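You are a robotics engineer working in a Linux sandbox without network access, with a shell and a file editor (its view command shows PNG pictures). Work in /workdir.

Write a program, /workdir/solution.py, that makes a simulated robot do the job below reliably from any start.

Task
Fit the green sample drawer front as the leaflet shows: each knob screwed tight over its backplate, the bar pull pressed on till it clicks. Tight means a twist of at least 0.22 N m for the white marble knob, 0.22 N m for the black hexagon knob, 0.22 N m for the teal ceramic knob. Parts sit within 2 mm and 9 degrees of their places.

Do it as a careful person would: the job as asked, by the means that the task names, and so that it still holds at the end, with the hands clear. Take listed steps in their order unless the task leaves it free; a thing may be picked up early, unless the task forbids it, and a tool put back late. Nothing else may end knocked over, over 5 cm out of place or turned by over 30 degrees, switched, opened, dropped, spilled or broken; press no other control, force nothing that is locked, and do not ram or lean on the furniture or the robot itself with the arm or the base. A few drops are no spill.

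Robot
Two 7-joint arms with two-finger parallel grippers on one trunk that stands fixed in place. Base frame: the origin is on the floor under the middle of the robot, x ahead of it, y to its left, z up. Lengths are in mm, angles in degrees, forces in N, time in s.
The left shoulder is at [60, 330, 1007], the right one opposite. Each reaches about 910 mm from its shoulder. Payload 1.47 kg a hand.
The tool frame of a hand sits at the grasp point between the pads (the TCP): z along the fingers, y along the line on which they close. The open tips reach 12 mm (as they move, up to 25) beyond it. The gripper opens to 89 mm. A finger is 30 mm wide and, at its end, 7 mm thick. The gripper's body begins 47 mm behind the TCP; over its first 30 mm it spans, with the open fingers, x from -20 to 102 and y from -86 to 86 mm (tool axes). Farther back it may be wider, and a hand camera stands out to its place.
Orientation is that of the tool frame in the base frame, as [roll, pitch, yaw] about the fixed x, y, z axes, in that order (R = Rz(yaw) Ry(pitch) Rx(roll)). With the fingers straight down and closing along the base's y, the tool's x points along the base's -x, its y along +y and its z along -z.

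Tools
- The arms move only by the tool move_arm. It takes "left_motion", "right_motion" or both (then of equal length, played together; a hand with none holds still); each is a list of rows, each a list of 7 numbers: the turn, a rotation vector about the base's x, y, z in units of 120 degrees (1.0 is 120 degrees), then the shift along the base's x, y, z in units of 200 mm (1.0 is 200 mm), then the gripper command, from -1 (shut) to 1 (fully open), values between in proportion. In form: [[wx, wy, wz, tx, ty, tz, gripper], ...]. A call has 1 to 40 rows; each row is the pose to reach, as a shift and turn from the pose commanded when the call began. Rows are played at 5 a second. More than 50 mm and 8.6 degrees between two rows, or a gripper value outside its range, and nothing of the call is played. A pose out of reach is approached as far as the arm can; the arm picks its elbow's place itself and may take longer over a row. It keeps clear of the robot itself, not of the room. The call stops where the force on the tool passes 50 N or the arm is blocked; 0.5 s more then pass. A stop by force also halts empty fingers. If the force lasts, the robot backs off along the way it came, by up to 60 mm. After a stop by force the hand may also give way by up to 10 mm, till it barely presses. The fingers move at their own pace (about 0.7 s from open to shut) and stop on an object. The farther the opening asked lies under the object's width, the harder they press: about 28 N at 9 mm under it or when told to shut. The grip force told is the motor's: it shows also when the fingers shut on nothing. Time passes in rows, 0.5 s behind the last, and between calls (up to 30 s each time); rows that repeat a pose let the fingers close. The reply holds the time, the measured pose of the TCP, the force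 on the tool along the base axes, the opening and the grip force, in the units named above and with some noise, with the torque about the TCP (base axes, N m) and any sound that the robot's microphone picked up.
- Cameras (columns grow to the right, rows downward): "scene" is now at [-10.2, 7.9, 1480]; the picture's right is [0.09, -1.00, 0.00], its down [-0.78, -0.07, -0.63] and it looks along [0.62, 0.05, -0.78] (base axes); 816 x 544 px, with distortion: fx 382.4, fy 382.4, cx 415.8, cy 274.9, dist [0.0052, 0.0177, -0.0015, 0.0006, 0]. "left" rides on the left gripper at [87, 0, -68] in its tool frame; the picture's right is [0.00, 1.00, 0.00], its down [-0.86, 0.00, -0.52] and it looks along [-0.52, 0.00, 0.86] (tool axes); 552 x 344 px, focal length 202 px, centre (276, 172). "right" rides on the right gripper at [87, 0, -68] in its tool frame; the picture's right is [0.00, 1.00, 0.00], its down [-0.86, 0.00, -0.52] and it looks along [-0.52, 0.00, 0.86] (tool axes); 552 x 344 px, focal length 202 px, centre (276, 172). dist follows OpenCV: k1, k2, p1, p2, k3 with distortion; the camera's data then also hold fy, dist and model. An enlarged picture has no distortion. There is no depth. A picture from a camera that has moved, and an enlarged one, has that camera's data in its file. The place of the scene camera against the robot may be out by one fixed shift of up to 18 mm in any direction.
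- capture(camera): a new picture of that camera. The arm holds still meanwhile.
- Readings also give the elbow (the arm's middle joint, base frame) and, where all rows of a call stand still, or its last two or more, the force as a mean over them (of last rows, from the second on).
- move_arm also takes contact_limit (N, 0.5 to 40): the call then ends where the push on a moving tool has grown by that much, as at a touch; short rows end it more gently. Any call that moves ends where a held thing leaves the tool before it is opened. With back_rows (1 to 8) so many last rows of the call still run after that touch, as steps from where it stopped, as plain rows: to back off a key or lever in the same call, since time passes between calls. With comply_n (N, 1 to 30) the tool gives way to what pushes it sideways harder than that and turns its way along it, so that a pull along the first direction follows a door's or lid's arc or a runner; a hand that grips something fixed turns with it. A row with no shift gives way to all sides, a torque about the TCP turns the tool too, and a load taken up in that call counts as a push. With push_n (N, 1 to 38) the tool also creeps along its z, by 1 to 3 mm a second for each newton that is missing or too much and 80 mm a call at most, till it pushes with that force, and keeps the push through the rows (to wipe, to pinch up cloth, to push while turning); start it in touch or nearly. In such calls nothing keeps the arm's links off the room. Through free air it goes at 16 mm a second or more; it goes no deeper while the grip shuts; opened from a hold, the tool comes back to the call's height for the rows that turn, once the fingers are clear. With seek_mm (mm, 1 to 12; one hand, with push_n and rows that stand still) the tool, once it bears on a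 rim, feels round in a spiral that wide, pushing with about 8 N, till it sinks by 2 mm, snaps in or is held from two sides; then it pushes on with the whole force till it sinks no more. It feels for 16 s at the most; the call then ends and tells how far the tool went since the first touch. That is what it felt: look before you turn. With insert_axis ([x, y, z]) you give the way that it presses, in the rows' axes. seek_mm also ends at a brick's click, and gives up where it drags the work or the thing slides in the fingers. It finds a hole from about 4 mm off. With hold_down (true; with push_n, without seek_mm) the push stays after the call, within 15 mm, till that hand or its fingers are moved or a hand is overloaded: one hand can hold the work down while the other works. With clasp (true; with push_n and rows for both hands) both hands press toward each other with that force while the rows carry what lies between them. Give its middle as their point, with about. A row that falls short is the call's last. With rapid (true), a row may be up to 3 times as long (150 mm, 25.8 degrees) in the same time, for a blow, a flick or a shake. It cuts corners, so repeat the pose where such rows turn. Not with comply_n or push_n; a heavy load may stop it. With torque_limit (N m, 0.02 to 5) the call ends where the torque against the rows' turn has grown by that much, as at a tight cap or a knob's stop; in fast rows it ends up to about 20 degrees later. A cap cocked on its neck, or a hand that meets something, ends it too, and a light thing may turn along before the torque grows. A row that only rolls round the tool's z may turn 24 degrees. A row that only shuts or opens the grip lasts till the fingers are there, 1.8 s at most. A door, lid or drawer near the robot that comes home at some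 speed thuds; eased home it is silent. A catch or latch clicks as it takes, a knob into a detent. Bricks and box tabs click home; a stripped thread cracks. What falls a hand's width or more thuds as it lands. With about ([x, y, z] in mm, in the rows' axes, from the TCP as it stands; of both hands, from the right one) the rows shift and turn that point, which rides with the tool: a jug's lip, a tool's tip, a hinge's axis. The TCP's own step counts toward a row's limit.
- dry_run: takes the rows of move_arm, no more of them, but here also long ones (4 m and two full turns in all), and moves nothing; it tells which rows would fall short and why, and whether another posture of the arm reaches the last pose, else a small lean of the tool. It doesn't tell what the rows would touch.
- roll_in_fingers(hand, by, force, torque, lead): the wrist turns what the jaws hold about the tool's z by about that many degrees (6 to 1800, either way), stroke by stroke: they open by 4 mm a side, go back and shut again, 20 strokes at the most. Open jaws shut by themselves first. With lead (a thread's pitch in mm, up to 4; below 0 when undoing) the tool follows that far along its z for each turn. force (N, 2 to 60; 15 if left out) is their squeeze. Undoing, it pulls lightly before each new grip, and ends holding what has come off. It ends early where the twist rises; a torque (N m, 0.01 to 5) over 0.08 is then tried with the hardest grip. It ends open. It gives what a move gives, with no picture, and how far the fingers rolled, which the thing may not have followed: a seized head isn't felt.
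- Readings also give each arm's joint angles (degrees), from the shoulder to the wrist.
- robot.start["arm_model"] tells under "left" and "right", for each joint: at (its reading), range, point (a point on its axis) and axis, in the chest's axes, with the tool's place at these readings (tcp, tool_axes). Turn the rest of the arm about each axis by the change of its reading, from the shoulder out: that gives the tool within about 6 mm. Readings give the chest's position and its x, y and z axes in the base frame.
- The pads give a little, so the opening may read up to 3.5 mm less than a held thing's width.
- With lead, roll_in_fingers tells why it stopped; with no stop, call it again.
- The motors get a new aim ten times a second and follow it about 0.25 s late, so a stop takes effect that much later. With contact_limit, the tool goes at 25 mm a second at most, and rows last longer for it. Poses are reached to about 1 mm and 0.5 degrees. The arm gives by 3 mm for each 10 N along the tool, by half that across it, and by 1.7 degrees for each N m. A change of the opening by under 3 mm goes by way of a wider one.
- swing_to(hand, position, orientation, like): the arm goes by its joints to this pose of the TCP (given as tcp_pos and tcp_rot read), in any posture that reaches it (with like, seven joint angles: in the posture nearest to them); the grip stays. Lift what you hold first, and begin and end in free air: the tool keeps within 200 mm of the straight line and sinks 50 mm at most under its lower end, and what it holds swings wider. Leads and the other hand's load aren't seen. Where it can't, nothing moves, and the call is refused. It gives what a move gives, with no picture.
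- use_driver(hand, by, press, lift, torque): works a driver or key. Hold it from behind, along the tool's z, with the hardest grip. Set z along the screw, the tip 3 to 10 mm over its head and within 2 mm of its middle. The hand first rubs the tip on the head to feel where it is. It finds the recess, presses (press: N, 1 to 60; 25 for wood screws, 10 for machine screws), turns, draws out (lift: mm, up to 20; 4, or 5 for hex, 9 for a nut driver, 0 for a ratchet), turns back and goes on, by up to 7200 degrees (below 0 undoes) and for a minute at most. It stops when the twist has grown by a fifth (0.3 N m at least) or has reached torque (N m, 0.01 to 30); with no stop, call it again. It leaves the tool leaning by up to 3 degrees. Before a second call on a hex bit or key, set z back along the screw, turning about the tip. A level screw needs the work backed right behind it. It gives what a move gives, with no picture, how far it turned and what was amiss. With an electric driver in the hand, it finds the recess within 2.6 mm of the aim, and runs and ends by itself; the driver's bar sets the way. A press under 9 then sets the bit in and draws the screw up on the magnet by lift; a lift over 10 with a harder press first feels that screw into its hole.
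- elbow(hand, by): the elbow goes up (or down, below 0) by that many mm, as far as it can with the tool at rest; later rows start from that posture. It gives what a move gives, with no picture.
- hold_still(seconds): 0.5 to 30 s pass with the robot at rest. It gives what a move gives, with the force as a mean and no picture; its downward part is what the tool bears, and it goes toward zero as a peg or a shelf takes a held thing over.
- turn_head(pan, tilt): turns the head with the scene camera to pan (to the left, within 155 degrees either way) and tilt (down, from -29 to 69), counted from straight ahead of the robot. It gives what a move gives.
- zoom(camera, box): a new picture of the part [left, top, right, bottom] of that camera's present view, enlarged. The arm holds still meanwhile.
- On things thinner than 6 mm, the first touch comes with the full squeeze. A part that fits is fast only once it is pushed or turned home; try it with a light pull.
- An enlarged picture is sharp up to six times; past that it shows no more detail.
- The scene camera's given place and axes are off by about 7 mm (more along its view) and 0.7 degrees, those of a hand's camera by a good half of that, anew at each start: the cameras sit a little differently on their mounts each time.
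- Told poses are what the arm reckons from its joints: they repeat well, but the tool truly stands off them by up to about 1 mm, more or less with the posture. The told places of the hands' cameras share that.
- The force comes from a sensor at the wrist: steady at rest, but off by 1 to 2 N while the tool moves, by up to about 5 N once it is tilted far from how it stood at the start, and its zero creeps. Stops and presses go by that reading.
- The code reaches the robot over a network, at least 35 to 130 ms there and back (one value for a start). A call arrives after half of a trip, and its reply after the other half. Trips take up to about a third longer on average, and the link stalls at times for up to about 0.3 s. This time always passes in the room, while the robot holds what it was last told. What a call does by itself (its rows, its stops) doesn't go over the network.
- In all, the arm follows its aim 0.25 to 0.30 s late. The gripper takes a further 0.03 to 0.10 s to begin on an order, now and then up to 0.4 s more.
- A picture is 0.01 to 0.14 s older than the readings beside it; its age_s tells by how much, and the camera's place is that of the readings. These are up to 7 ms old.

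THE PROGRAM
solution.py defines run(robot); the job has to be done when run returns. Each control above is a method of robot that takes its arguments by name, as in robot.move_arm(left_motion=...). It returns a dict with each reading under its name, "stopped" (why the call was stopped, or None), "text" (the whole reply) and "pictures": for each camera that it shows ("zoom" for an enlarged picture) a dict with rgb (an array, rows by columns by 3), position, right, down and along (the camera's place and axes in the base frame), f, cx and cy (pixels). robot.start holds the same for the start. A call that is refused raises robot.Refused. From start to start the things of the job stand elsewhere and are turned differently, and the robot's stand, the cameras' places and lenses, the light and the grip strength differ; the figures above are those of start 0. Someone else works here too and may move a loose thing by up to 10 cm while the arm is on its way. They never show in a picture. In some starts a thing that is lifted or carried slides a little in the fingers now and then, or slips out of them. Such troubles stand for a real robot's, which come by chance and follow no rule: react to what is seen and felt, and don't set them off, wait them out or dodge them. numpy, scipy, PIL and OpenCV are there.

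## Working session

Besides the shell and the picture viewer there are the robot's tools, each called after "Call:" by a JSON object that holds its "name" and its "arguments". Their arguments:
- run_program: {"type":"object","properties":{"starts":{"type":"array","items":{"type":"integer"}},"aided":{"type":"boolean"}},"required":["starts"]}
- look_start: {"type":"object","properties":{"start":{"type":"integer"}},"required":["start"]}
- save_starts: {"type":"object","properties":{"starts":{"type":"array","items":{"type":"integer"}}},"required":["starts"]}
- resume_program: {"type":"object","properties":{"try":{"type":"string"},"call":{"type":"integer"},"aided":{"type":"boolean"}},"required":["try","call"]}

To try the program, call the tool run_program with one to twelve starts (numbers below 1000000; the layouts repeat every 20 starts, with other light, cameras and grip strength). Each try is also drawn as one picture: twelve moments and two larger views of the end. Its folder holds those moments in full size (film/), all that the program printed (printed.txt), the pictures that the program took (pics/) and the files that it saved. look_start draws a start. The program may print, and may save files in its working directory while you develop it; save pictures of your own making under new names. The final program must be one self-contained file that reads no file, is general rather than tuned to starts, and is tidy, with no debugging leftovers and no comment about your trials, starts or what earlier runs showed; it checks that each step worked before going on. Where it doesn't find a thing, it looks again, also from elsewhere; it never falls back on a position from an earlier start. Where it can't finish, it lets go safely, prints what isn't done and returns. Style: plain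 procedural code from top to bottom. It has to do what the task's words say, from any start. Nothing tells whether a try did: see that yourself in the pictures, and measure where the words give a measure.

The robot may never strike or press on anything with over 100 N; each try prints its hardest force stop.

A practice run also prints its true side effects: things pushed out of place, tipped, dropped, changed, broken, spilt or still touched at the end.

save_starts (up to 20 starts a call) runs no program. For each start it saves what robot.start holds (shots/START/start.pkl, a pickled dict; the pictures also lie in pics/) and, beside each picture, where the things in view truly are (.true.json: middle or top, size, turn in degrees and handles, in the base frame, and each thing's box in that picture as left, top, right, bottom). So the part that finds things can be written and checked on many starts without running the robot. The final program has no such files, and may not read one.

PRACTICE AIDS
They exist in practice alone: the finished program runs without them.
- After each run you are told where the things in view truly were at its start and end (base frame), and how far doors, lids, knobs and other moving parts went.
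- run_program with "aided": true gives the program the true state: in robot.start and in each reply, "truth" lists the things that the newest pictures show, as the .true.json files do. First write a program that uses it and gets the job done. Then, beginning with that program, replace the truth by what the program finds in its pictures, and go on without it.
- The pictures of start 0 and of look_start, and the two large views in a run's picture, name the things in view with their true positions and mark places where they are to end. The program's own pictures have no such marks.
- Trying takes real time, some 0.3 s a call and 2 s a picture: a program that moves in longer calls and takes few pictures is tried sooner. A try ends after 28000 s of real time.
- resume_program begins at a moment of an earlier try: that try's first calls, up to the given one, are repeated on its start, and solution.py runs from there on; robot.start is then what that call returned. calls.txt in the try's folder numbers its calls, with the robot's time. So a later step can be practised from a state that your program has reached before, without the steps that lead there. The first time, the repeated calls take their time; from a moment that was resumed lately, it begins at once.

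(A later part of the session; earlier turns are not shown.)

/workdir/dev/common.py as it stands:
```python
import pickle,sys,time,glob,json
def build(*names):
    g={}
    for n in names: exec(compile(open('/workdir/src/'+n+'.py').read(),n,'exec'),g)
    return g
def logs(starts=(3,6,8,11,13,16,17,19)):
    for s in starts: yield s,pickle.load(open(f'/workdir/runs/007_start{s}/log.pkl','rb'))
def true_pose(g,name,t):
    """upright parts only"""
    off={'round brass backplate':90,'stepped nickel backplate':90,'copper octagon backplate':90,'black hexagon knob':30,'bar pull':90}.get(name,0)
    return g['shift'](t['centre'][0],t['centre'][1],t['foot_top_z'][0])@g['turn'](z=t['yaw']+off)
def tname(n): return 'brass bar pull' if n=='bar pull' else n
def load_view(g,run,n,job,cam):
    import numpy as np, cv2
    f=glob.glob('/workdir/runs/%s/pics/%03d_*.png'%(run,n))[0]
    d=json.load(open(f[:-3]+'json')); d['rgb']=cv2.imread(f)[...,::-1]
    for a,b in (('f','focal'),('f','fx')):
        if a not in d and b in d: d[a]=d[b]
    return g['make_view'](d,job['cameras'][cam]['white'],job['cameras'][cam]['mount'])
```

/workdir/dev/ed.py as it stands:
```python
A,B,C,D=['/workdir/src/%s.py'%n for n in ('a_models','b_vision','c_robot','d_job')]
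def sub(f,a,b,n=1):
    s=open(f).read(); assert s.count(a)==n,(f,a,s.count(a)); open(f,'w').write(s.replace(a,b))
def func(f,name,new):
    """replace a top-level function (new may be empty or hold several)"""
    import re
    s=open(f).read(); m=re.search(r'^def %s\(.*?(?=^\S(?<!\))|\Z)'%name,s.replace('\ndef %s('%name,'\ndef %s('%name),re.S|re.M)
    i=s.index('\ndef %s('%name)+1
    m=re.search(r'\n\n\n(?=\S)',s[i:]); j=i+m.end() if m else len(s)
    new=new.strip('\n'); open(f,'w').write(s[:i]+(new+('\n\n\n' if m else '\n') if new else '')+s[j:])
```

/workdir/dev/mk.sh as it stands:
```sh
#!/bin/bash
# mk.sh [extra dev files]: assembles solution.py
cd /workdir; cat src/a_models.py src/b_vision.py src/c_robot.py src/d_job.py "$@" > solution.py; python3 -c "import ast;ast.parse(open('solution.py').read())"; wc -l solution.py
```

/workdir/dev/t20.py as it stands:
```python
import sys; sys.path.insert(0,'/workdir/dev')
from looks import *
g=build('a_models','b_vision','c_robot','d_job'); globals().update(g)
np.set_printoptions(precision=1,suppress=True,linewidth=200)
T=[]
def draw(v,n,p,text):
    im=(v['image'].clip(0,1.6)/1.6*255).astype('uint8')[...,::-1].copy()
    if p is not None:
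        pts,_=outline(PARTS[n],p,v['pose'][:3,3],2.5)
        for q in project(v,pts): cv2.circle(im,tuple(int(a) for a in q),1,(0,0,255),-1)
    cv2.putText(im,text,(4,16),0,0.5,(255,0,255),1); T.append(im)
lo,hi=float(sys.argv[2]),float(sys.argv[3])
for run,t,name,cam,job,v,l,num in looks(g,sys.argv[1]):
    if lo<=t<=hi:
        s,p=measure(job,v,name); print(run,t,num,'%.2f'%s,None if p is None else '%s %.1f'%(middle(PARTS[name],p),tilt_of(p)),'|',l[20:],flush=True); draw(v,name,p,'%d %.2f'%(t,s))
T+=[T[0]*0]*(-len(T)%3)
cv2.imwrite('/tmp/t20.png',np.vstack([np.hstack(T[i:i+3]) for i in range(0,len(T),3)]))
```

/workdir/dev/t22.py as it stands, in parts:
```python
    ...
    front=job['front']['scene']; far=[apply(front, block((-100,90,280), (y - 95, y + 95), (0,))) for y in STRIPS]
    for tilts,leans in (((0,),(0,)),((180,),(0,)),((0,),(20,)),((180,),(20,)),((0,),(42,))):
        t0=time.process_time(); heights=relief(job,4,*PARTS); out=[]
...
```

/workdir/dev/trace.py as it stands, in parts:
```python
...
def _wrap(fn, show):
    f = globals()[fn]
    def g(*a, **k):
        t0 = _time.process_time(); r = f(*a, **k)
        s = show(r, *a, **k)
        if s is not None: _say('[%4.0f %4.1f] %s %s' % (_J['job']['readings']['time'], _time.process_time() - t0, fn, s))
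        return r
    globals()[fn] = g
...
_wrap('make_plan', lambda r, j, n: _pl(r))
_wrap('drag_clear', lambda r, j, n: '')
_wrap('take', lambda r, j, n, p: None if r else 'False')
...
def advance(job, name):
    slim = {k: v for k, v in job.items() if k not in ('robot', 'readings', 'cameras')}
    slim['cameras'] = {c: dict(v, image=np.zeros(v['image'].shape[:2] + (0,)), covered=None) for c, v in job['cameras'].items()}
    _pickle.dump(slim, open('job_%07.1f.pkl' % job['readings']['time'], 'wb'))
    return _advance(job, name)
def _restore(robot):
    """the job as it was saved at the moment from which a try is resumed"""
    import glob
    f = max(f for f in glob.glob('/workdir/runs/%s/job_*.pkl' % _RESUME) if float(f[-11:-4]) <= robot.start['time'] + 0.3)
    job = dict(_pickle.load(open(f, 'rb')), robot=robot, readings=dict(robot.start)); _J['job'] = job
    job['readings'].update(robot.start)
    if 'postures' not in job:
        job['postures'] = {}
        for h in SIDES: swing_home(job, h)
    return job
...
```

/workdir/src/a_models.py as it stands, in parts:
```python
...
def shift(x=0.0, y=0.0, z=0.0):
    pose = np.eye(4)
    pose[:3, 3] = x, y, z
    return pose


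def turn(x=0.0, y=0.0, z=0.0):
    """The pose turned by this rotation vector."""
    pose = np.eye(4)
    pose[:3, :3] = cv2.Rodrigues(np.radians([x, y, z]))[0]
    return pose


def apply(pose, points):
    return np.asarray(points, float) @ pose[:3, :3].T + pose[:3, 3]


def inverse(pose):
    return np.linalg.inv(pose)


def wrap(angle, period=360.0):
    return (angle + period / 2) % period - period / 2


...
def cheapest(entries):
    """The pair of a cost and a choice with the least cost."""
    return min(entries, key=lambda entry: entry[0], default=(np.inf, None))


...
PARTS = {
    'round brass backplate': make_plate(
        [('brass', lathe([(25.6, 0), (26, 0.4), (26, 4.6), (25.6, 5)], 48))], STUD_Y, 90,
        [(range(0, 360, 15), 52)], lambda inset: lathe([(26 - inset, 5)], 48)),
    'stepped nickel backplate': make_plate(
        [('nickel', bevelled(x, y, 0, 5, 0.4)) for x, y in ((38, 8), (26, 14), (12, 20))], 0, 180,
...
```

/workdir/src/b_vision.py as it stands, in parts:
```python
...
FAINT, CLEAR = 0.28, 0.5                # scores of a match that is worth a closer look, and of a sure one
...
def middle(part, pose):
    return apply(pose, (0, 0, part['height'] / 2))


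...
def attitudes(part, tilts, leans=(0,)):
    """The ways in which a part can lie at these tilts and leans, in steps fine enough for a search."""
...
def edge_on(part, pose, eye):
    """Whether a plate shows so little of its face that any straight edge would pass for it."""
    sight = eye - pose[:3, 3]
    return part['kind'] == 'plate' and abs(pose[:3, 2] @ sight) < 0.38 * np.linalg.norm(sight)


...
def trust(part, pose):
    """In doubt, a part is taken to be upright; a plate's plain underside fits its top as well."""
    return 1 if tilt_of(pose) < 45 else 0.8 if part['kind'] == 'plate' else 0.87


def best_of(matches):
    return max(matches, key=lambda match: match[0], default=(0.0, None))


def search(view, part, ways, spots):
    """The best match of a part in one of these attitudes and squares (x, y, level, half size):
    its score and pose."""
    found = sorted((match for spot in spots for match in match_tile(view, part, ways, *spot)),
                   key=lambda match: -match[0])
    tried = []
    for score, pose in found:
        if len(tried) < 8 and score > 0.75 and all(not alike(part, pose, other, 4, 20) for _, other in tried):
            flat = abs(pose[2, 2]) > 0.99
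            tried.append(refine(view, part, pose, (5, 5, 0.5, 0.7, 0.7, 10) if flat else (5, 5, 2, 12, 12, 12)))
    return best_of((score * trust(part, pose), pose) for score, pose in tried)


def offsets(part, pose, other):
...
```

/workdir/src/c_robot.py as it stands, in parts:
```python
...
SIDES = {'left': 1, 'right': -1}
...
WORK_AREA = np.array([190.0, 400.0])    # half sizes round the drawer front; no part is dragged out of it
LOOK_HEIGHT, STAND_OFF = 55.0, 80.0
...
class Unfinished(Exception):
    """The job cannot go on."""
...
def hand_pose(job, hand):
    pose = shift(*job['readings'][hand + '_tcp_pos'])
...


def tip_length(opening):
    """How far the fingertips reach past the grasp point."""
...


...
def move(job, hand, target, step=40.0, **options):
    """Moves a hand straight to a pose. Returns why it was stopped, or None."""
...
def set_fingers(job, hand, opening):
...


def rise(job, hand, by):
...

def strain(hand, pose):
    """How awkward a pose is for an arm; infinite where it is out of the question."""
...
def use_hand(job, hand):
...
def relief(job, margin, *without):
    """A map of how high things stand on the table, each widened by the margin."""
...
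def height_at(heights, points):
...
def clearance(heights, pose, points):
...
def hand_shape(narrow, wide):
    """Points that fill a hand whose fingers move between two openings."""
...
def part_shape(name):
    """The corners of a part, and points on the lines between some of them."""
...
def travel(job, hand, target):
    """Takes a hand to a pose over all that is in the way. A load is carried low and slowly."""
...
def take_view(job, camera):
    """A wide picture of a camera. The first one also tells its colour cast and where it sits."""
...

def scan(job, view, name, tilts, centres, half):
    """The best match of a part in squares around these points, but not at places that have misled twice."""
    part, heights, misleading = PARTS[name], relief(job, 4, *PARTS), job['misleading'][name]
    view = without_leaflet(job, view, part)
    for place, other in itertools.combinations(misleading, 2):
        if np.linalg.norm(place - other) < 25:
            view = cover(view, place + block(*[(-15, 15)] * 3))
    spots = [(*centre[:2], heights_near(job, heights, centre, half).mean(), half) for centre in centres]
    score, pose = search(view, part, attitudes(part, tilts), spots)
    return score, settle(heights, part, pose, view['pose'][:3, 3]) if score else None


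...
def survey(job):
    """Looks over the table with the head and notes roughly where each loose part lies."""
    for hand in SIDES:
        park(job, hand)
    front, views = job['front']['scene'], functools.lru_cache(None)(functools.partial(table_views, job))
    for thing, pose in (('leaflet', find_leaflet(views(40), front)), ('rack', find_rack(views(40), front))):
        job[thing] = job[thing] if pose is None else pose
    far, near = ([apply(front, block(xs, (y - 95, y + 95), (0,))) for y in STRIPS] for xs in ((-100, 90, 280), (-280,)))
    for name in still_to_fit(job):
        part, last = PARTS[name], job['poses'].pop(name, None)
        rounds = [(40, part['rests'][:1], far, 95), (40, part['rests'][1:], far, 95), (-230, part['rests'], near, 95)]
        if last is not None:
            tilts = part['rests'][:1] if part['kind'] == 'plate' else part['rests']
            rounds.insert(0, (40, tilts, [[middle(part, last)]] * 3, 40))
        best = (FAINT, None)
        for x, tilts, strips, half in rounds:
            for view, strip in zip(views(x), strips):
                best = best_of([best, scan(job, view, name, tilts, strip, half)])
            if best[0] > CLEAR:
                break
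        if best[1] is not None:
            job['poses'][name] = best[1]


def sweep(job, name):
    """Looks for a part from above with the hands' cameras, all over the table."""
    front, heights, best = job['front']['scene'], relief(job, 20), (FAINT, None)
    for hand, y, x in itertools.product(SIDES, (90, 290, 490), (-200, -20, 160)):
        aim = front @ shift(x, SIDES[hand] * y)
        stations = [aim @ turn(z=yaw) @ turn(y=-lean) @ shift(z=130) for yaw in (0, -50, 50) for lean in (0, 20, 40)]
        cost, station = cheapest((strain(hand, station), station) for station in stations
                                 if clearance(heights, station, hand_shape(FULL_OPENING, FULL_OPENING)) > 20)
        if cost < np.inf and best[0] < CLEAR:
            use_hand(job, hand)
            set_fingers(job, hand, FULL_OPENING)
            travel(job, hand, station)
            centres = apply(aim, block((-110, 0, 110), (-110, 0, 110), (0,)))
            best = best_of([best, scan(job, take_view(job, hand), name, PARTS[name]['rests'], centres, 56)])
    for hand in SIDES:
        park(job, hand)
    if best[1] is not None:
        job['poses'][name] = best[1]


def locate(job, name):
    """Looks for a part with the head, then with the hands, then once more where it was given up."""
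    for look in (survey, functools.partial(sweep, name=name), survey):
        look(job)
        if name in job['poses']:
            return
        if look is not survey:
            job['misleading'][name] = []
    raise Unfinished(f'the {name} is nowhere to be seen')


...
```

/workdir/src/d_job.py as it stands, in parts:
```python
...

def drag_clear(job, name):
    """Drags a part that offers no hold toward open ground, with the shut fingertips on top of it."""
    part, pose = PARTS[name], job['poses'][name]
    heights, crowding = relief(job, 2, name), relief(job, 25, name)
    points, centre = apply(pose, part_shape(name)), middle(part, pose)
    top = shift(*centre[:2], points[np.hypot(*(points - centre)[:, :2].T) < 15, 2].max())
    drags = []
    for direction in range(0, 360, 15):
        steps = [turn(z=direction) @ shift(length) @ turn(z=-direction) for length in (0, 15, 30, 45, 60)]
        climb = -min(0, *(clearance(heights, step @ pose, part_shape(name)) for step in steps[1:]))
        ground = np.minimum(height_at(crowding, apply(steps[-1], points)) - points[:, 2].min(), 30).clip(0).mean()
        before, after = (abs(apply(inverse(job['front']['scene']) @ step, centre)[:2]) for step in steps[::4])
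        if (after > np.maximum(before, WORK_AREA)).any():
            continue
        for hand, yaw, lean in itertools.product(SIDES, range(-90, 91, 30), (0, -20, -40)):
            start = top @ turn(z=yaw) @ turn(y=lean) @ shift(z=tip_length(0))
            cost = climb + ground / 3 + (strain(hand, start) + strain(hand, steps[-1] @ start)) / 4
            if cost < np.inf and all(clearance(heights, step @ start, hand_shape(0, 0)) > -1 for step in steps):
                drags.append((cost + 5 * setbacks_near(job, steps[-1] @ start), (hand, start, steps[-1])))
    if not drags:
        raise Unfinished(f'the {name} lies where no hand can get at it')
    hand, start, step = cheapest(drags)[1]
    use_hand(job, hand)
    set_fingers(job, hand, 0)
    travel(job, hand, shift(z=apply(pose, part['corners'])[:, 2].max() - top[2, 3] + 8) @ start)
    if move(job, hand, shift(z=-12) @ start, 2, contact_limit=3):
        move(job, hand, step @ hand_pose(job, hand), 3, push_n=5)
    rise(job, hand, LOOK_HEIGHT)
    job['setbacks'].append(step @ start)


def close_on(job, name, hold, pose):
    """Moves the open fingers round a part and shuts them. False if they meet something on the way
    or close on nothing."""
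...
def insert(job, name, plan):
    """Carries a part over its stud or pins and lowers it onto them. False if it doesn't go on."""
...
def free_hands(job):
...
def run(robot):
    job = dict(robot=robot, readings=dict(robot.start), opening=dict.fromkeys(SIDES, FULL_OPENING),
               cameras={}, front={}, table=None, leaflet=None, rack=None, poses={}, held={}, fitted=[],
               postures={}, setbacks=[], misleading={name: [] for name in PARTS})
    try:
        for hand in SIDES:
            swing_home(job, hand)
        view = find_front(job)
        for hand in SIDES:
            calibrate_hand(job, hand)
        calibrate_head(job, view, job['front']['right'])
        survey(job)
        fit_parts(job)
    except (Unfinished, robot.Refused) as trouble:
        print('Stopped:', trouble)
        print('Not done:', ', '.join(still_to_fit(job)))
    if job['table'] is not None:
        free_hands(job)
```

```bash
cd /workdir && python3 - <<'EOF'
import sys; sys.path.insert(0,'dev')
from ed import *
sub(B,"< 0.38 * np.linalg.norm(sight)","< 0.45 * np.linalg.norm(sight)")
sub(B,"""    return best_of((score * trust(part, pose), pose) for score, pose in tried)
""","""    return best_of((score * trust(part, pose), pose) for score, pose in tried
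                   if not edge_on(part, pose, view['pose'][:3, 3]))
""")
EOF
sed -i 's/,((0,),(42,))):/):/' dev/t22.py
(python3 dev/t22.py 022_start21 ste 167 464; python3 dev/t22.py 022_start30 ste 248 434) > /tmp/a.txt 2>&1 & python3 dev/t22.py 022_start31 ste 183 367 > /tmp/b.txt 2>&1; wait; cat /tmp/a.txt /tmp/b.txt
```

```text
167.0 [136, 137, 138] (0,) (0,) 3s 0.19 [ 512.6 -107.4  741.6] t0 | 0.15 [634.  200.6 740.2] t0 | 0.21 [ 593.3 -478.5  739.8] t0
167.0 [136, 137, 138] (180,) (0,) 3s 0.18 [ 511.8 -105.4  745.6] t180 | 0.20 [639.3 204.3 745.2] t180 | 0.16 [ 467.7 -272.4  745.1] t180
167.0 [136, 137, 138] (0,) (20,) 8s 0.23 [511.9  99.6 748.6] t25 | 0.71 [651.6 365.1 752.8] t23 | 0.18 [ 593.8 -476.3  748.8] t18
167.0 [136, 137, 138] (180,) (20,) 8s 0.20 [ 505.2 -106.5  758.5] t158 | 0.58 [652.3 367.8 756.7] t159 | 0.27 [ 573.4 -464.1  754.8] t165
464.0 [259, 260, 261] (0,) (0,) 3s 0.14 [800.5  63.8 739.5] t0 | 0.60 [628.6 282.  745.1] t0 | 0.22 [ 572.5 -466.1  739.8] t0
464.0 [259, 260, 261] (180,) (0,) 3s 0.18 [ 512.1 -105.6  745.6] t180 | 0.55 [628.7 281.3 750.2] t180 | 0.20 [ 586.6 -478.   744.8] t180
464.0 [259, 260, 261] (0,) (20,) 8s 0.25 [511.8  99.  749.9] t28 | 0.64 [626.  279.8 748.2] t8 | 0.17 [ 593.8 -476.5  748.8] t19
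464.0 [259, 260, 261] (180,) (20,) 8s 0.18 [ 505.3 -105.5  758.6] t159 | 0.48 [625.8 280.8 751.9] t177 | 0.28 [ 573.4 -464.1  754.8] t164
248.0 [200, 201, 202] (0,) (0,) 3s 0.14 [830.1 147.4 740.4] t0 | 0.45 [658.1 305.4 740.3] t0 | 0.17 [ 604.6 -267.7  740.2] t0
248.0 [200, 201, 202] (180,) (0,) 3s 0.14 [891.8 -41.6 744.5] t180 | 0.36 [658.3 307.1 745.3] t180 | 0.15 [909.9 -99.  745.3] t180
248.0 [200, 201, 202] (0,) (20,) 8s 0.18 [511.2 200.  744.3] t11 | 0.50 [652.5 302.  746.6] t15 | 0.20 [ 454.1 -232.1  748.9] t27
248.0 [200, 201, 202] (180,) (20,) 8s 0.16 [510.   -3.9 751.1] t162 | 0.50 [652.2 302.7 751.8] t159 | 0.23 [ 579.9 -258.6  758. ] t158
434.0 [272, 273, 274] (0,) (0,) 3s 0.14 [826.6 157.3 740.3] t0 | 0.42 [657.9 302.  740.3] t0 | 0.18 [ 593.1 -263.6  740.1] t0
434.0 [272, 273, 274] (180,) (0,) 3s 0.14 [813.3 189.7 745.2] t180 | 0.32 [657.5 304.8 745.3] t180 | 0.15 [910.  -98.9 745.3] t180
434.0 [272, 273, 274] (0,) (20,) 8s 0.17 [505.9 112.3 752. ] t19 | 0.51 [657.4 300.  748.1] t22 | 0.20 [ 454.  -232.   748.9] t26
434.0 [272, 273, 274] (180,) (20,) 8s 0.20 [512.9  -3.1 754.4] t158 | 0.37 [655.1 304.8 752.9] t157 | 0.23 [ 579.8 -258.6  758.2] t159
183.0 [138, 139, 140] (0,) (0,) 3s 0.16 [903.5 -67.9 739.6] t0 | 0.15 [861.7 228.  739.5] t0 | 0.23 [ 643.  -301.   739.9] t0
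183.0 [138, 139, 140] (180,) (0,) 3s 0.16 [865.6 180.3 745.1] t180 | 0.22 [686.5 205.1 745. ] t180 | 0.13 [ 628.  -292.1  744.9] t180
183.0 [138, 139, 140] (0,) (20,) 8s 0.29 [559.4 104.2 749.2] t16 | 0.59 [711.1 353.7 750.9] t19 | 0.19 [ 641.8 -301.3  752.5] t19
183.0 [138, 139, 140] (180,) (20,) 8s 0.32 [561.6  99.8 753.2] t161 | 0.59 [710.7 354.4 756.3] t159 | 0.27 [ 629.9 -298.1  758. ] t156
367.0 [224, 225, 226] (0,) (0,) 3s 0.16 [903.3 -65.8 739.7] t0 | 0.15 [859.7 243.5 739.5] t0 | 0.22 [ 643.  -300.9  739.9] t0
367.0 [224, 225, 226] (180,) (0,) 3s 0.15 [896.4 -36.8 744.6] t180 | 0.19 [688.  203.8 745. ] t180 | 0.12 [ 659.7 -312.3  744.9] t180
367.0 [224, 225, 226] (0,) (20,) 8s 0.27 [ 557.2 -103.1  752.1] t19 | 0.23 [679.4 204.4 743.5] t10 | 0.17 [ 642.1 -301.7  751.5] t19
367.0 [224, 225, 226] (180,) (20,) 8s 0.28 [ 562.7 -102.5  755.3] t155 | 0.19 [662.9 196.1 756.3] t153 | 0.25 [ 631.2 -296.5  754.9] t164
```

```bash
cd /workdir && python3 - <<'EOF'
import sys; sys.path.insert(0,'dev')
from ed import *
sub(C,"def scan(job, view, name, tilts, centres, half):","def scan(job, view, name, ways, centres, half):")
sub(C,"    score, pose = search(view, part, attitudes(part, tilts), spots)\n","    score, pose = search(view, part, ways, spots)\n")
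sub(C,"""        rounds = [(40, part['rests'][:1], far, 95), (40, part['rests'][1:], far, 95), (-230, part['rests'], near, 95)]
        if last is not None:
            tilts = part['rests'][:1] if part['kind'] == 'plate' else part['rests']
            rounds.insert(0, (40, tilts, [[middle(part, last)]] * 3, 40))
        best = (FAINT, None)
        for x, tilts, strips, half in rounds:
            for view, strip in zip(views(x), strips):
                best = best_of([best, scan(job, view, name, tilts, strip, half)])
""","""        upright, toppled = attitudes(part, (0,)), attitudes(part, part['rests'][1:])
        rounds = [(40, upright, far, 95), (40, toppled, far, 95), (-230, upright + toppled, near, 95),
                  (40, attitudes(part, (0,), part['leans'][:1]), far, 95)]
        if last is not None:
            rounds.insert(0, (40, upright + toppled * (part['kind'] != 'plate'), [[middle(part, last)]] * 3, 40))
        best = (FAINT, None)
        for x, ways, strips, half in rounds:
            for view, strip in zip(views(x), strips):
                best = best_of([best, scan(job, view, name, ways, strip, half)])
""")
sub(C,"""    front, heights, best = job['front']['scene'], relief(job, 20), (FAINT, None)
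""","""    front, heights, best = job['front']['scene'], relief(job, 20), (FAINT, None)
    ways = attitudes(PARTS[name], PARTS[name]['rests'])
""")
sub(C,"scan(job, take_view(job, hand), name, PARTS[name]['rests'], centres, 56)","scan(job, take_view(job, hand), name, ways, centres, 56)")
EOF
sed -n 44,135p runs/022_start30/printed.txt | cut -c1-170 | grep -v survey; python3 dev/t20.py 022_start30 255 1290 | cut -c1-170
```

```text
   ! move_arm stopped in row 18 (left hand): the held thing left the tool; the commanded pose is now the measured one None {}
[ 241  0.0] travel FAILED left at [651.3 228.6 811.7] for [649.4  99.6 810.7] open 0.0
[ 241  0.0] insert False foot 24.0 open 0.0
[ 244  0.0] set_down left
[ 244  0.0] put_down False [650.8 228.6 787.3]
[ 268 14.1] look_at steppe left 0.76 [652.2 301.3 748.3] err [ 0.6  0.1 -0.4] tilt 22.6/23 yaw 1.0
[ 268  0.2] make_plan NONE
   ! move_arm  None {'push_n': 5}
[ 295  0.4] drag_clear 
[ 323 13.5] look_at steppe left 0.81 [651.2 301.2 748.3] err [ 0.6 -0.  -0.4] tilt 22.6/23 yaw 1.0
[ 323  0.2] make_plan NONE
   ! move_arm  None {'push_n': 5}
[ 348  0.4] drag_clear 
[ 374 14.4] look_at steppe None 0.54 [659.2 302.3 739.7] err [ 3.2 -0.7 -9.3] tilt 0.2/27 yaw -0.6
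[ 413 14.0] look_at steppe None 0.76 [659.  301.6 740. ] err [ 3.  -1.4 -9. ] tilt 0.1/27 yaw -2.5
[ 454 14.4] look_at steppe None 0.40 [848.  140.8 758.3] err [ 192.  -162.2    9.3] tilt 0.2/27 yaw 86.1
[ 494 15.4] look_at steppe None 0.64 [848.2 140.8 758.3] err [ 192.2 -162.2    9.3] tilt 0.2/27 yaw 86.7
[ 631 39.3] sweep stepped nickel backplate [707.6  69.9 741.9]
[ 642  0.0] swing_home right
[ 647  8.0] look_at steppe None 0.85 [707.6  69.9 741.9] err [  51.6 -233.1   -7.1] tilt 0.3/27 yaw 67.8
[ 730  0.0] swing_home left
[ 779 43.3] sweep stepped nickel backplate [707.4  71.5 742. ]
[ 785  7.2] look_at steppe None 0.83 [707.4  71.5 742. ] err [  51.4 -231.5   -7. ] tilt 0.1/27 yaw 68.9
[ 803  0.0] swing_home right
[ 917 41.0] sweep stepped nickel backplate [0. 0. 0.]
[ 927  0.0] swing_home right
[ 946 15.0] look_at steppe left 0.91 [656.  301.3 749.2] err [-0.5 -0.6 -0.1] tilt 26.9/27 yaw 0.3
[ 946  0.2] make_plan NONE
   ! move_arm  None {'push_n': 5}
[ 977  0.4] drag_clear 
[ 986  0.0] swing_home left
[1008 15.1] look_at steppe left 0.93 [655.5 301.5 748.8] err [-0.1 -0.7  0.1] tilt 24.4/24 yaw 1.4
[1008  0.2] make_plan NONE
   ! move_arm  None {'push_n': 5}
[1036  0.4] drag_clear 
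[1061 15.2] look_at steppe left 0.92 [654.9 301.5 748.7] err [ 0.3 -0.7 -0. ] tilt 24.3/24 yaw 1.2
[1061  0.2] make_plan NONE
   ! move_arm  None {'push_n': 5}
[1092  0.4] drag_clear 
[1118 14.4] look_at steppe left 0.93 [654.1 301.7 748.8] err [ 0.5 -0.5  0.1] tilt 23.8/23 yaw 1.3
[1118  0.2] make_plan NONE
   ! move_arm  None {'push_n': 5}
[1146  0.4] drag_clear 
[1170 14.5] look_at steppe left 0.93 [654.  301.3 748.9] err [ 0.4 -0.9  0.2] tilt 23.8/23 yaw 1.3
[1170  0.2] make_plan NONE
   ! move_arm  None {'push_n': 5}
[1203  0.4] drag_clear 
[1214  0.0] swing_home left
[1236 14.7] look_at steppe left 0.93 [652.4 301.2 748.5] err [-0.2  0.  -0.2] tilt 23.1/23 yaw 1.2
[1236  0.2] make_plan NONE
   ! move_arm  None {'push_n': 5}
[1266  0.4] drag_clear 
[1283  1.4] look_at steppe left 0.89 [691.3 324.6 744.8] err [ 0.3 -0.4 -1.2] tilt 0.5/0 yaw 0.2
[1283  0.1] make_plan left goal=seat lean 0 w 76 cost 9.7 place [649.   93.5 780.5] yaw -90 tilt 0
[1293  0.0] close_on True left w 76 open 76.0 miss [ 0.1 -0.7  0.2]
   follow [0.3 0.4] -0.10 err [ 0.9 -0.1] -0.03
[1303  0.1] look_in_hand None 0.91 [ -4.6   0.  -19.5] err [ 0.1 -0.6 -0.5] tilt 0.4/0 yaw -0.2
   ! move_arm  None {'push_n': 5}
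[1310  0.2] insert True foot 0.1 open 76.0
   follow [ 0.3 -0.2] -0.10 err [ 0.8 -0.8] -0.03
[1313  0.3] in_seat steppe True 0.96 off [ 0.4 -0.   0.2] tilt 0.3 yaw 0.3; err [ 0.4 -0.5 -0.5] tilt 0.3/0 yaw 0.3
Fitted: stepped nickel backplate
[1318  0.3] look_at copper left 0.97 [660.3 424.5 754.1] err [ 0.3 -0.5 -1. ] tilt 0.2/0 yaw -0.0
[1318  0.2] make_plan left goal=seat lean 0 w 50 cost 0.9 place [649.1 -15.5 786.8] yaw 0 tilt 0
[1325  0.0] close_on True left w 50 open 50.0 miss [-0.1  0.4 -1.1]
   ! move_arm stopped in row 8 (left hand): the held thing left the tool; the commanded pose is now the measured one None {}
[1328  0.1] travel FAILED left at [657.4 310.6 810. ] for [649.  -15.6 808.7] open 0.0
[1328  0.1] insert False foot 24.3 open 0.0
[1331  0.0] set_down left
[1331  0.0] put_down False [657.6 310.6 787.6]
[1346  0.3] look_at copper left 0.96 [659.1 382.8 749.4] err [ 0.1 -0.8 -1.8] tilt 11.2/11 yaw 0.2
[1346  0.2] make_plan left goal=seat lean 0 w 50 cost 5.3 place [649.1  -9.5 786.8] yaw -90 tilt 0
[1356  0.0] close_on True left w 50 open 50.0 miss [-0.   0.8 -0. ]
   follow [ 0.2 -0.2] -0.09 err [ 0.8 -0.7] -0.02
[1363  0.0] look_in_hand None 0.98 [  6.9   0.  -22.8] err [-0.4 -0.6 -0.8] tilt 0.6/1 yaw -0.1
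022_start30 268.0 210 0.65 [651.6 302.1 750.6] 22.6 | steppe left 0.76 [652.2 301.3 748.3] err [ 0.6  0.1 -0.4] tilt 22.6/23 yaw 1.0
022_start30 323.0 232 0.69 [650.6 302.  750.6] 22.6 | steppe left 0.81 [651.2 301.2 748.3] err [ 0.6 -0.  -0.4] tilt 22.6/23 yaw 1.0
022_start30 374.0 253 0.68 [655.9 302.3 751.1] 26.5 | steppe None 0.54 [659.2 302.3 739.7] err [ 3.2 -0.7 -9.3] tilt 0.2/27 yaw -0.6
022_start30 413.0 267 0.24 [629.4 300.8 748.9] 10.3 | steppe None 0.76 [659.  301.6 740. ] err [ 3.  -1.4 -9. ] tilt 0.1/27 yaw -2.5
022_start30 454.0 280 0.17 [848.3 137.9 758.7] 4.4 | steppe None 0.40 [848.  140.8 758.3] err [ 192.  -162.2    9.3] tilt 0.2/27 yaw 86.1
022_start30 494.0 293 0.10 [848.6 140.5 758.7] 6.8 | steppe None 0.64 [848.2 140.8 758.3] err [ 192.2 -162.2    9.3] tilt 0.2/27 yaw 86.7
022_start30 647.0 372 0.20 [707.7  70.4 747.9] 11.5 | steppe None 0.85 [707.6  69.9 741.9] err [  51.6 -233.1   -7.1] tilt 0.3/27 yaw 67.8
022_start30 785.0 445 0.21 [706.9  71.3 744.3] 2.2 | steppe None 0.83 [707.4  71.5 742. ] err [  51.4 -231.5   -7. ] tilt 0.1/27 yaw 68.9
022_start30 946.0 529 0.80 [655.5 302.4 751.4] 26.9 | steppe left 0.91 [656.  301.3 749.2] err [-0.5 -0.6 -0.1] tilt 26.9/27 yaw 0.3
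022_start30 1008.0 550 0.82 [654.9 302.4 751.3] 24.5 | steppe left 0.93 [655.5 301.5 748.8] err [-0.1 -0.7  0.1] tilt 24.4/24 yaw 1.4
022_start30 1061.0 570 0.82 [654.4 302.4 751.2] 24.4 | steppe left 0.92 [654.9 301.5 748.7] err [ 0.3 -0.7 -0. ] tilt 24.3/24 yaw 1.2
022_start30 1118.0 590 0.82 [653.6 302.6 751.3] 23.9 | steppe left 0.93 [654.1 301.7 748.8] err [ 0.5 -0.5  0.1] tilt 23.8/23 yaw 1.3
022_start30 1170.0 610 0.82 [653.4 302.1 751.2] 23.9 | steppe left 0.93 [654.  301.3 748.9] err [ 0.4 -0.9  0.2] tilt 23.8/23 yaw 1.3
022_start30 1236.0 632 0.82 [651.8 302.1 750.8] 23.2 | steppe left 0.93 [652.4 301.2 748.5] err [-0.2  0.  -0.2] tilt 23.1/23 yaw 1.2
022_start30 1283.0 648 0.87 [691.3 324.6 747.3] 0.5 | steppe left 0.89 [691.3 324.6 744.8] err [ 0.3 -0.4 -1.2] tilt 0.5/0 yaw 0.2
```

View /tmp/t20.png

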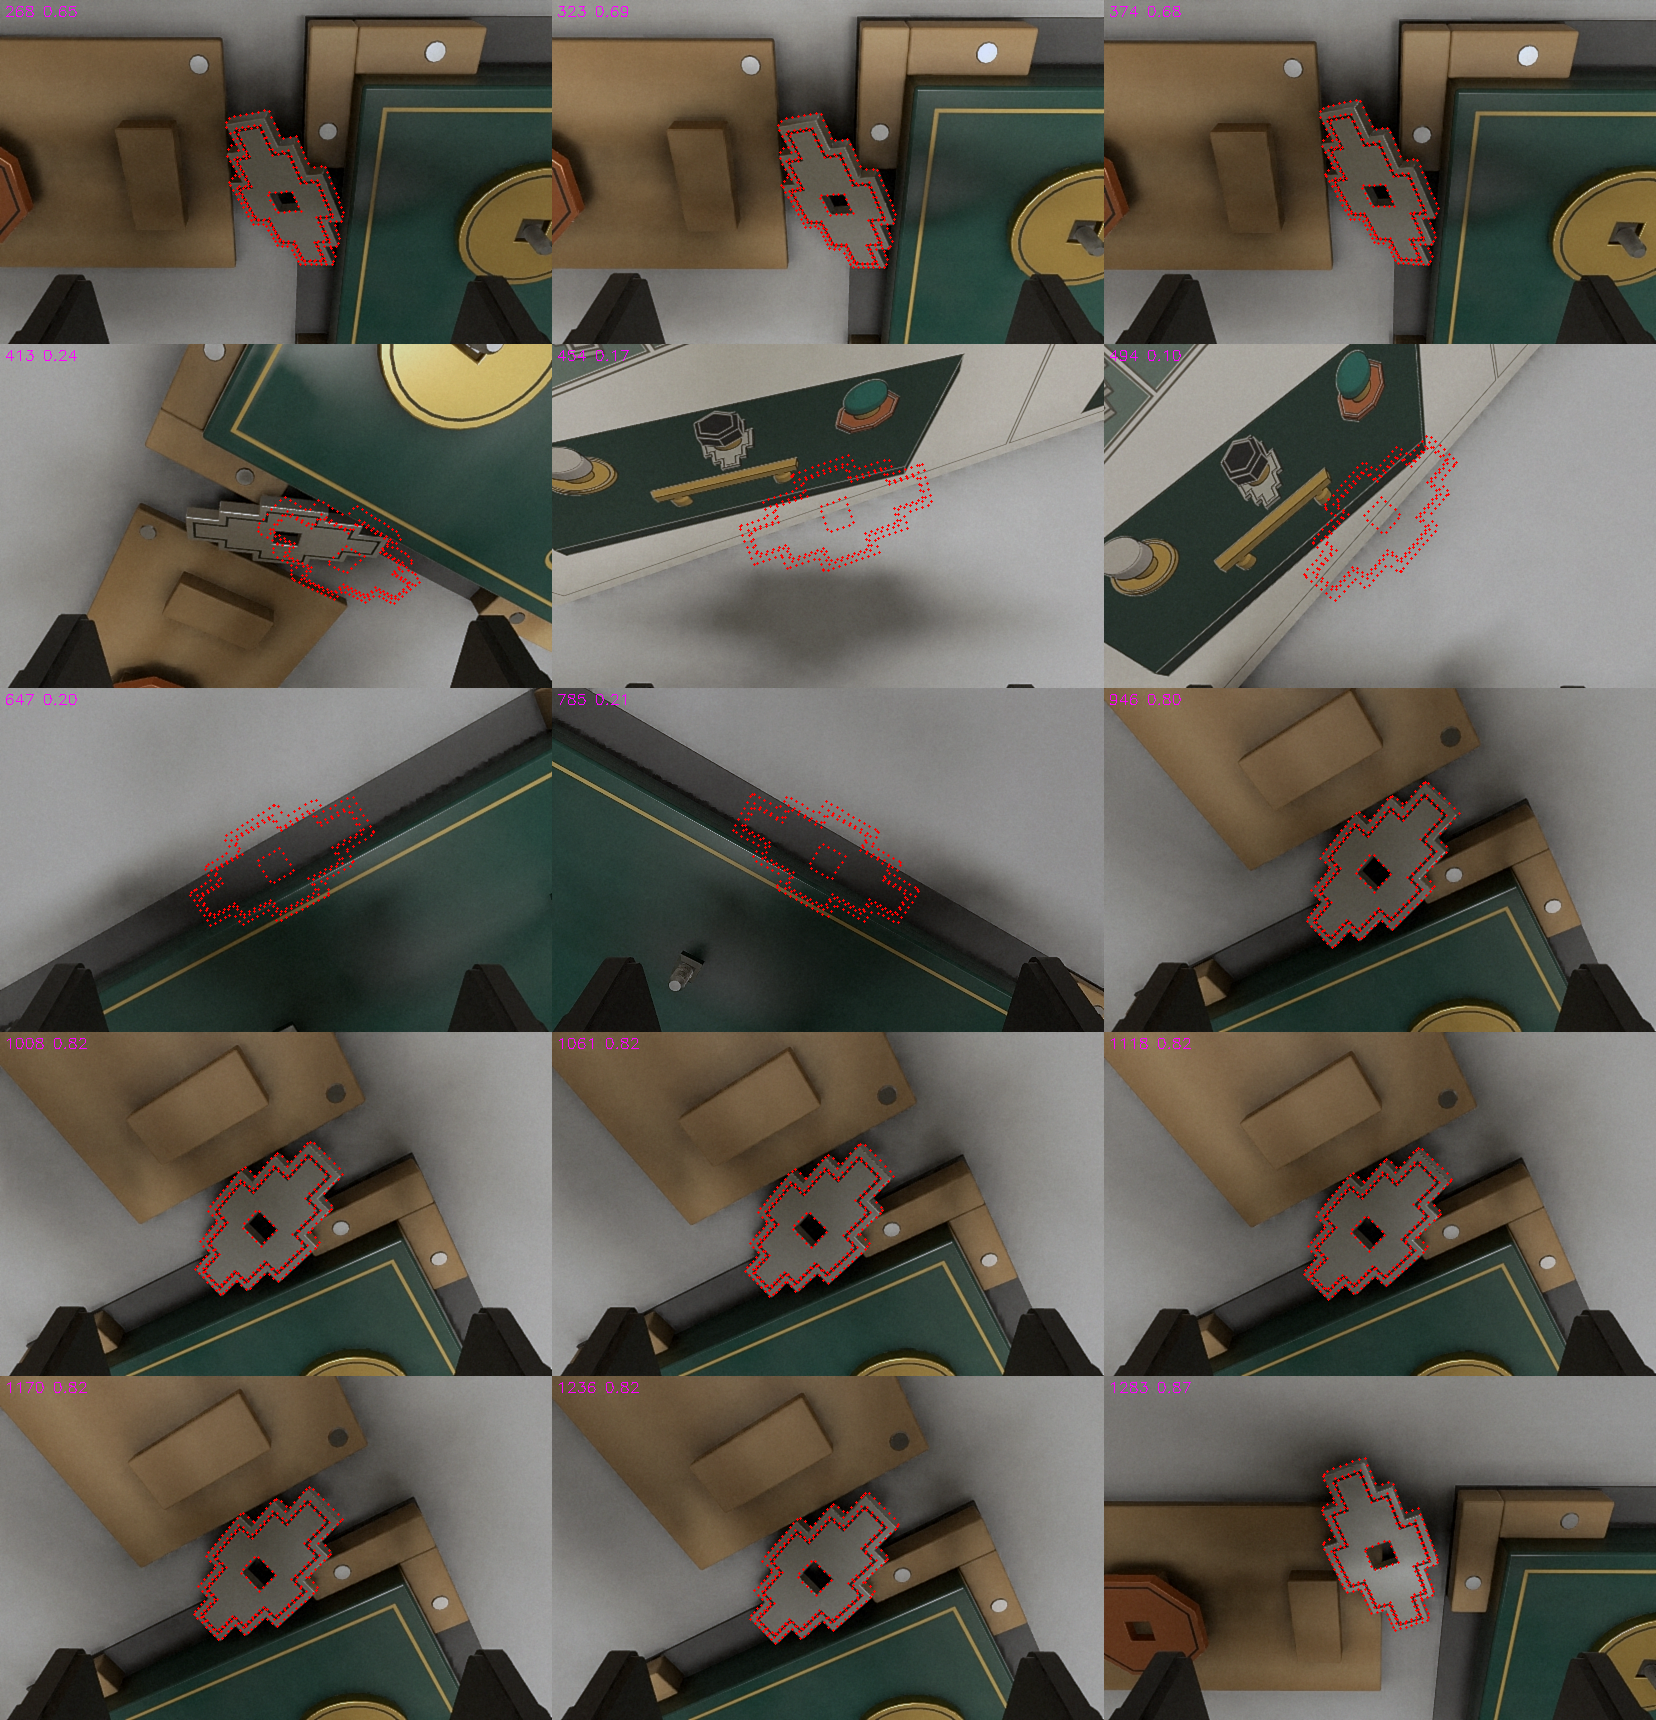

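```bash
cd /workdir && python3 - <<'EOF'
import sys; sys.path.insert(0,'dev')
from ed import *
func(D,'drag_clear','''
def drag_clear(job, name):
    """Drags a part that offers no hold toward open ground, with the shut fingertips on top of it.
    Directions that were tried before count against a drag."""
    part, pose = PARTS[name], job['poses'][name]
    heights, crowding = relief(job, 2, name), relief(job, 25, name)
    points, centre = apply(pose, part_shape(name)), middle(part, pose)
    top = shift(*centre[:2], points[np.hypot(*(points - centre)[:, :2].T) < 15, 2].max())
    drags = []
    for direction in range(0, 360, 15):
        steps = [turn(z=direction) @ shift(length) @ turn(z=-direction) for length in (0, 15, 30, 45, 60)]
        before, after = (abs(apply(inverse(job['front']['scene']) @ step, centre)[:2]) for step in steps[::4])
        if (after > np.maximum(before, WORK_AREA)).any():
            continue
        climb = -min(0, *(clearance(heights, step @ pose, part_shape(name)) for step in steps[1:]))
        ground = np.minimum(height_at(crowding, apply(steps[-1], points)) - points[:, 2].min(), 30).clip(0).mean()
        repeats = sum(max(0, 1 - abs(wrap(direction - other)) / 60) for other in job['drags'])
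        for hand, yaw, lean in itertools.product(SIDES, range(-90, 91, 30), (0, -20, -40)):
            start = top @ turn(z=yaw) @ turn(y=lean) @ shift(z=tip_length(0))
            cost = climb + ground / 3 + 15 * repeats + (strain(hand, start) + strain(hand, steps[-1] @ start)) / 4
            if cost < np.inf and all(clearance(heights, step @ start, hand_shape(0, 0)) > -1 for step in steps):
                drags.append((cost, (hand, start, direction, steps[-1])))
    if not drags:
        raise Unfinished(f'the {name} lies where no hand can get at it')
    hand, start, direction, step = cheapest(drags)[1]
    job['drags'].append(direction)
    use_hand(job, hand)
    set_fingers(job, hand, 0)
    travel(job, hand, shift(z=apply(pose, part['corners'])[:, 2].max() - top[2, 3] + 8) @ start)
    if move(job, hand, shift(z=-12) @ start, 2, contact_limit=3):
        move(job, hand, step @ hand_pose(job, hand), 3, push_n=5, contact_limit=14)
    rise(job, hand, LOOK_HEIGHT)
''')
sub(D,"""        job['misleading'][name] = []
        return True
""","""        job['misleading'][name], job['drags'] = [], []
        return True
""")
sub(D,"postures={}, setbacks=[], misleading","postures={}, setbacks=[], drags=[], misleading")
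s=open('dev/trace.py').read()
s=s.replace("_wrap('drag_clear', lambda r, j, n: '')","_wrap('drag_clear', lambda r, j, n: str(j['drags']))")
s=s.replace("    if 'postures' not in job:","    job.setdefault('drags', [])\n    if 'postures' not in job:")
open('dev/trace.py','w').write(s)
EOF
cat > dev/x5.py <<'EOF'

_RESUME = '022_start30'
def run(robot):
    job = _restore(robot); name = 'stepped nickel backplate'
    known = True
    for k in range(9):
        if not known: locate(job, name)
        known = advance(job, name)
        if name in job['fitted']: break
    free_hands(job)
    print(' ' * 2500)
EOF
dev/mk.sh dev/trace.py dev/x5.py; ls runs/022_start30/job_* | head -12; awk '$2>235 && $2<275' runs/022_start30/calls.txt | cut -c1-150 | head -30; head -3 runs/022_start30/calls.txt | cut -c1-150; grep -n "^      \. 2[6-9]" runs/022_start30/detail.txt | cut -c1-250 | tail -12
```

```text
1684 solution.py
runs/022_start30/job_00094.2.pkl
runs/022_start30/job_00131.2.pkl
runs/022_start30/job_00160.9.pkl
runs/022_start30/job_00194.3.pkl
runs/022_start30/job_00223.2.pkl
runs/022_start30/job_00248.3.pkl
runs/022_start30/job_00299.7.pkl
runs/022_start30/job_00353.8.pkl
runs/022_start30/job_00394.0.pkl
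runs/022_start30/job_00434.1.pkl
runs/022_start30/job_00473.7.pkl
runs/022_start30/job_00631.3.pkl
162 235.7 s move_arm
163 236.7 s move_arm
164 240.7 s move_arm
165 242.3 s move_arm
166 243.7 s move_arm
167 244.7 s move_arm
168 247.5 s move_arm
169 248.3 s move_arm
170 248.3 s zoom
171 248.4 s zoom
172 248.4 s zoom
173 256.3 s zoom
174 256.3 s zoom
175 256.4 s zoom
176 264.7 s move_arm
177 267.7 s move_arm
178 268.5 s move_arm
179 268.6 s zoom
1 3.4 s swing_to
2 7.4 s swing_to
3 8.5 s turn_head
172:      . 264.7 move l E[ -33  250 1278] J[-36 -34  11 122   6  92 -27] {'left_motion': 3} pos [341.0, 429.8, 1120.4] rot [-179.9, 0.1, 0.0] F [-0.2, -0.1, -0.1] open 88.9  
173:      . 267.7 move l E[ 267  375 1216] J[-18  36  26  94 -18  55  14] {'left_motion': 12} pos [657.8, 305.3, 829.8] rot [-180.0, 0.2, 0.0] F [-0.2, 0.1, 0.2] open 88.9  
174:      . 268.5 move l E[ 267  375 1216] J[-19  36  26  94 -18  54  14] {'left_motion': 1} pos [657.8, 305.3, 829.4] rot [-180.0, 0.1, 0.0] F [-0.2, -0.1, -0.2] open 88.9  
177:      . 284.8 move l E[ 265  376 1218] J[-19  36  26  95 -18  54  14] {'left_motion': 3} pos [657.7, 306.0, 829.1] rot [180.0, -0.3, 0.0] F [0.0, -0.2, -0.1] open 0.0  
178:      . 285.7 move l E[ 268  375 1215] J[-18  36  25  96 -19  52  14] {'left_motion': 1} pos [652.0, 301.7, 813.7] rot [-180.0, 0.1, 0.0] F [-0.2, -0.1, 0.1] open 0.0  
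179:      . 286.4 move l E[ 275  380 1207] J[-19  39  26  97 -21  50  16] {'left_motion': 1} pos [651.5, 302.2, 794.0] rot [-179.9, 0.2, -0.1] F [-0.3, -0.1, 0.3] open 0.0  
180:      . 288.6 move l E[ 279  381 1202] J[-19  40  26  97 -22  49  16] {'left_motion': 13, 'contact_limit': 3} pos [651.5, 302.7, 782.6] rot [-180.0, 0.2, 0.0] F [-0.4, 0.2, 0.4] open 0.0 stopped in row 8 (left hand): the force on the tool changed
181:      . 293.4 move l E[ 252  390 1226] J[-24  33  26 111 -21  39  14] {'left_motion': 21, 'push_n': 5} pos [604.5, 319.3, 767.3] rot [179.1, -1.1, -1.1] F [8.4, -14.3, 1.6] open 0.0  
183:      . 294.8 move l E[ 227  384 1247] J[-26  27  28 111 -17  46  11] {'left_motion': 4} pos [599.6, 332.8, 817.3] rot [180.0, -0.1, 0.0] F [-0.1, 0.0, -0.1] open 0.0  
185:      . 296.4 move l E[ 199  372 1267] J[-27  20  30 107 -12  56   8] {'left_motion': 5} pos [599.5, 331.9, 890.9] rot [-180.0, -0.1, 0.0] F [0.0, 0.0, -0.3] open 0.0  
186:      . 298.9 move l E[ -33  244 1276] J[-38 -35  12 122   7  92 -28] {'left_motion': 9} pos [339.5, 430.1, 1119.8] rot [-180.0, -0.2, 0.0] F [-0.3, -0.3, 0.3] open 0.0  
187:      . 299.7 move l E[ -31  245 1277] J[-38 -35  12 122   7  92 -28] {'left_motion': 1} pos [340.8, 430.1, 1119.6] rot [179.9, -0.1, 0.0] F [-0.2, -0.1, -0.1] open 0.0  
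```

Call:
{"name": "resume_program", "arguments": {"try": "022_start30", "call": 169, "aided": true}}

```text
start 30: the program ran to its end; ended at 480 s after 105 calls; force stops 0; side effects: none; picture: runs/023_start30/film.png
truly, at the start (base frame, mm): round brass backplate middle [660.0, 353.0, 757.0], turned -90.0 degrees; stepped nickel backplate middle [652.0, 504.0, 757.0], turned -92.0 degrees; copper octagon backplate middle [660.0, 425.0, 757.0], turned -90.0 degrees; white marble knob middle [781.0, -185.0, 755.0], turned -117.0 degrees; black hexagon knob middle [579.0, -255.0, 756.0], turned 52.0 degrees; teal ceramic knob middle [652.0, -205.0, 756.0], turned 37.0 degrees; brass bar pull middle [467.0, -236.0, 756.0], turned 54.0 degrees; sample drawer front middle [615.0, 100.0, 761.0], turned -90.0 degrees
truly, at the end (base frame, mm): round brass backplate middle [649.0, 214.0, 766.0], turned -92.0 degrees; stepped nickel backplate middle [649.0, 99.0, 766.0], turned 90.0 degrees; copper octagon backplate middle [660.0, 425.0, 757.0], turned -90.0 degrees; white marble knob middle [781.0, -185.0, 755.0], turned -117.0 degrees; black hexagon knob middle [579.0, -255.0, 756.0], turned 52.0 degrees; teal ceramic knob middle [652.0, -205.0, 756.0], turned 37.0 degrees; brass bar pull middle [467.0, -236.0, 756.0], turned 54.0 degrees
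```

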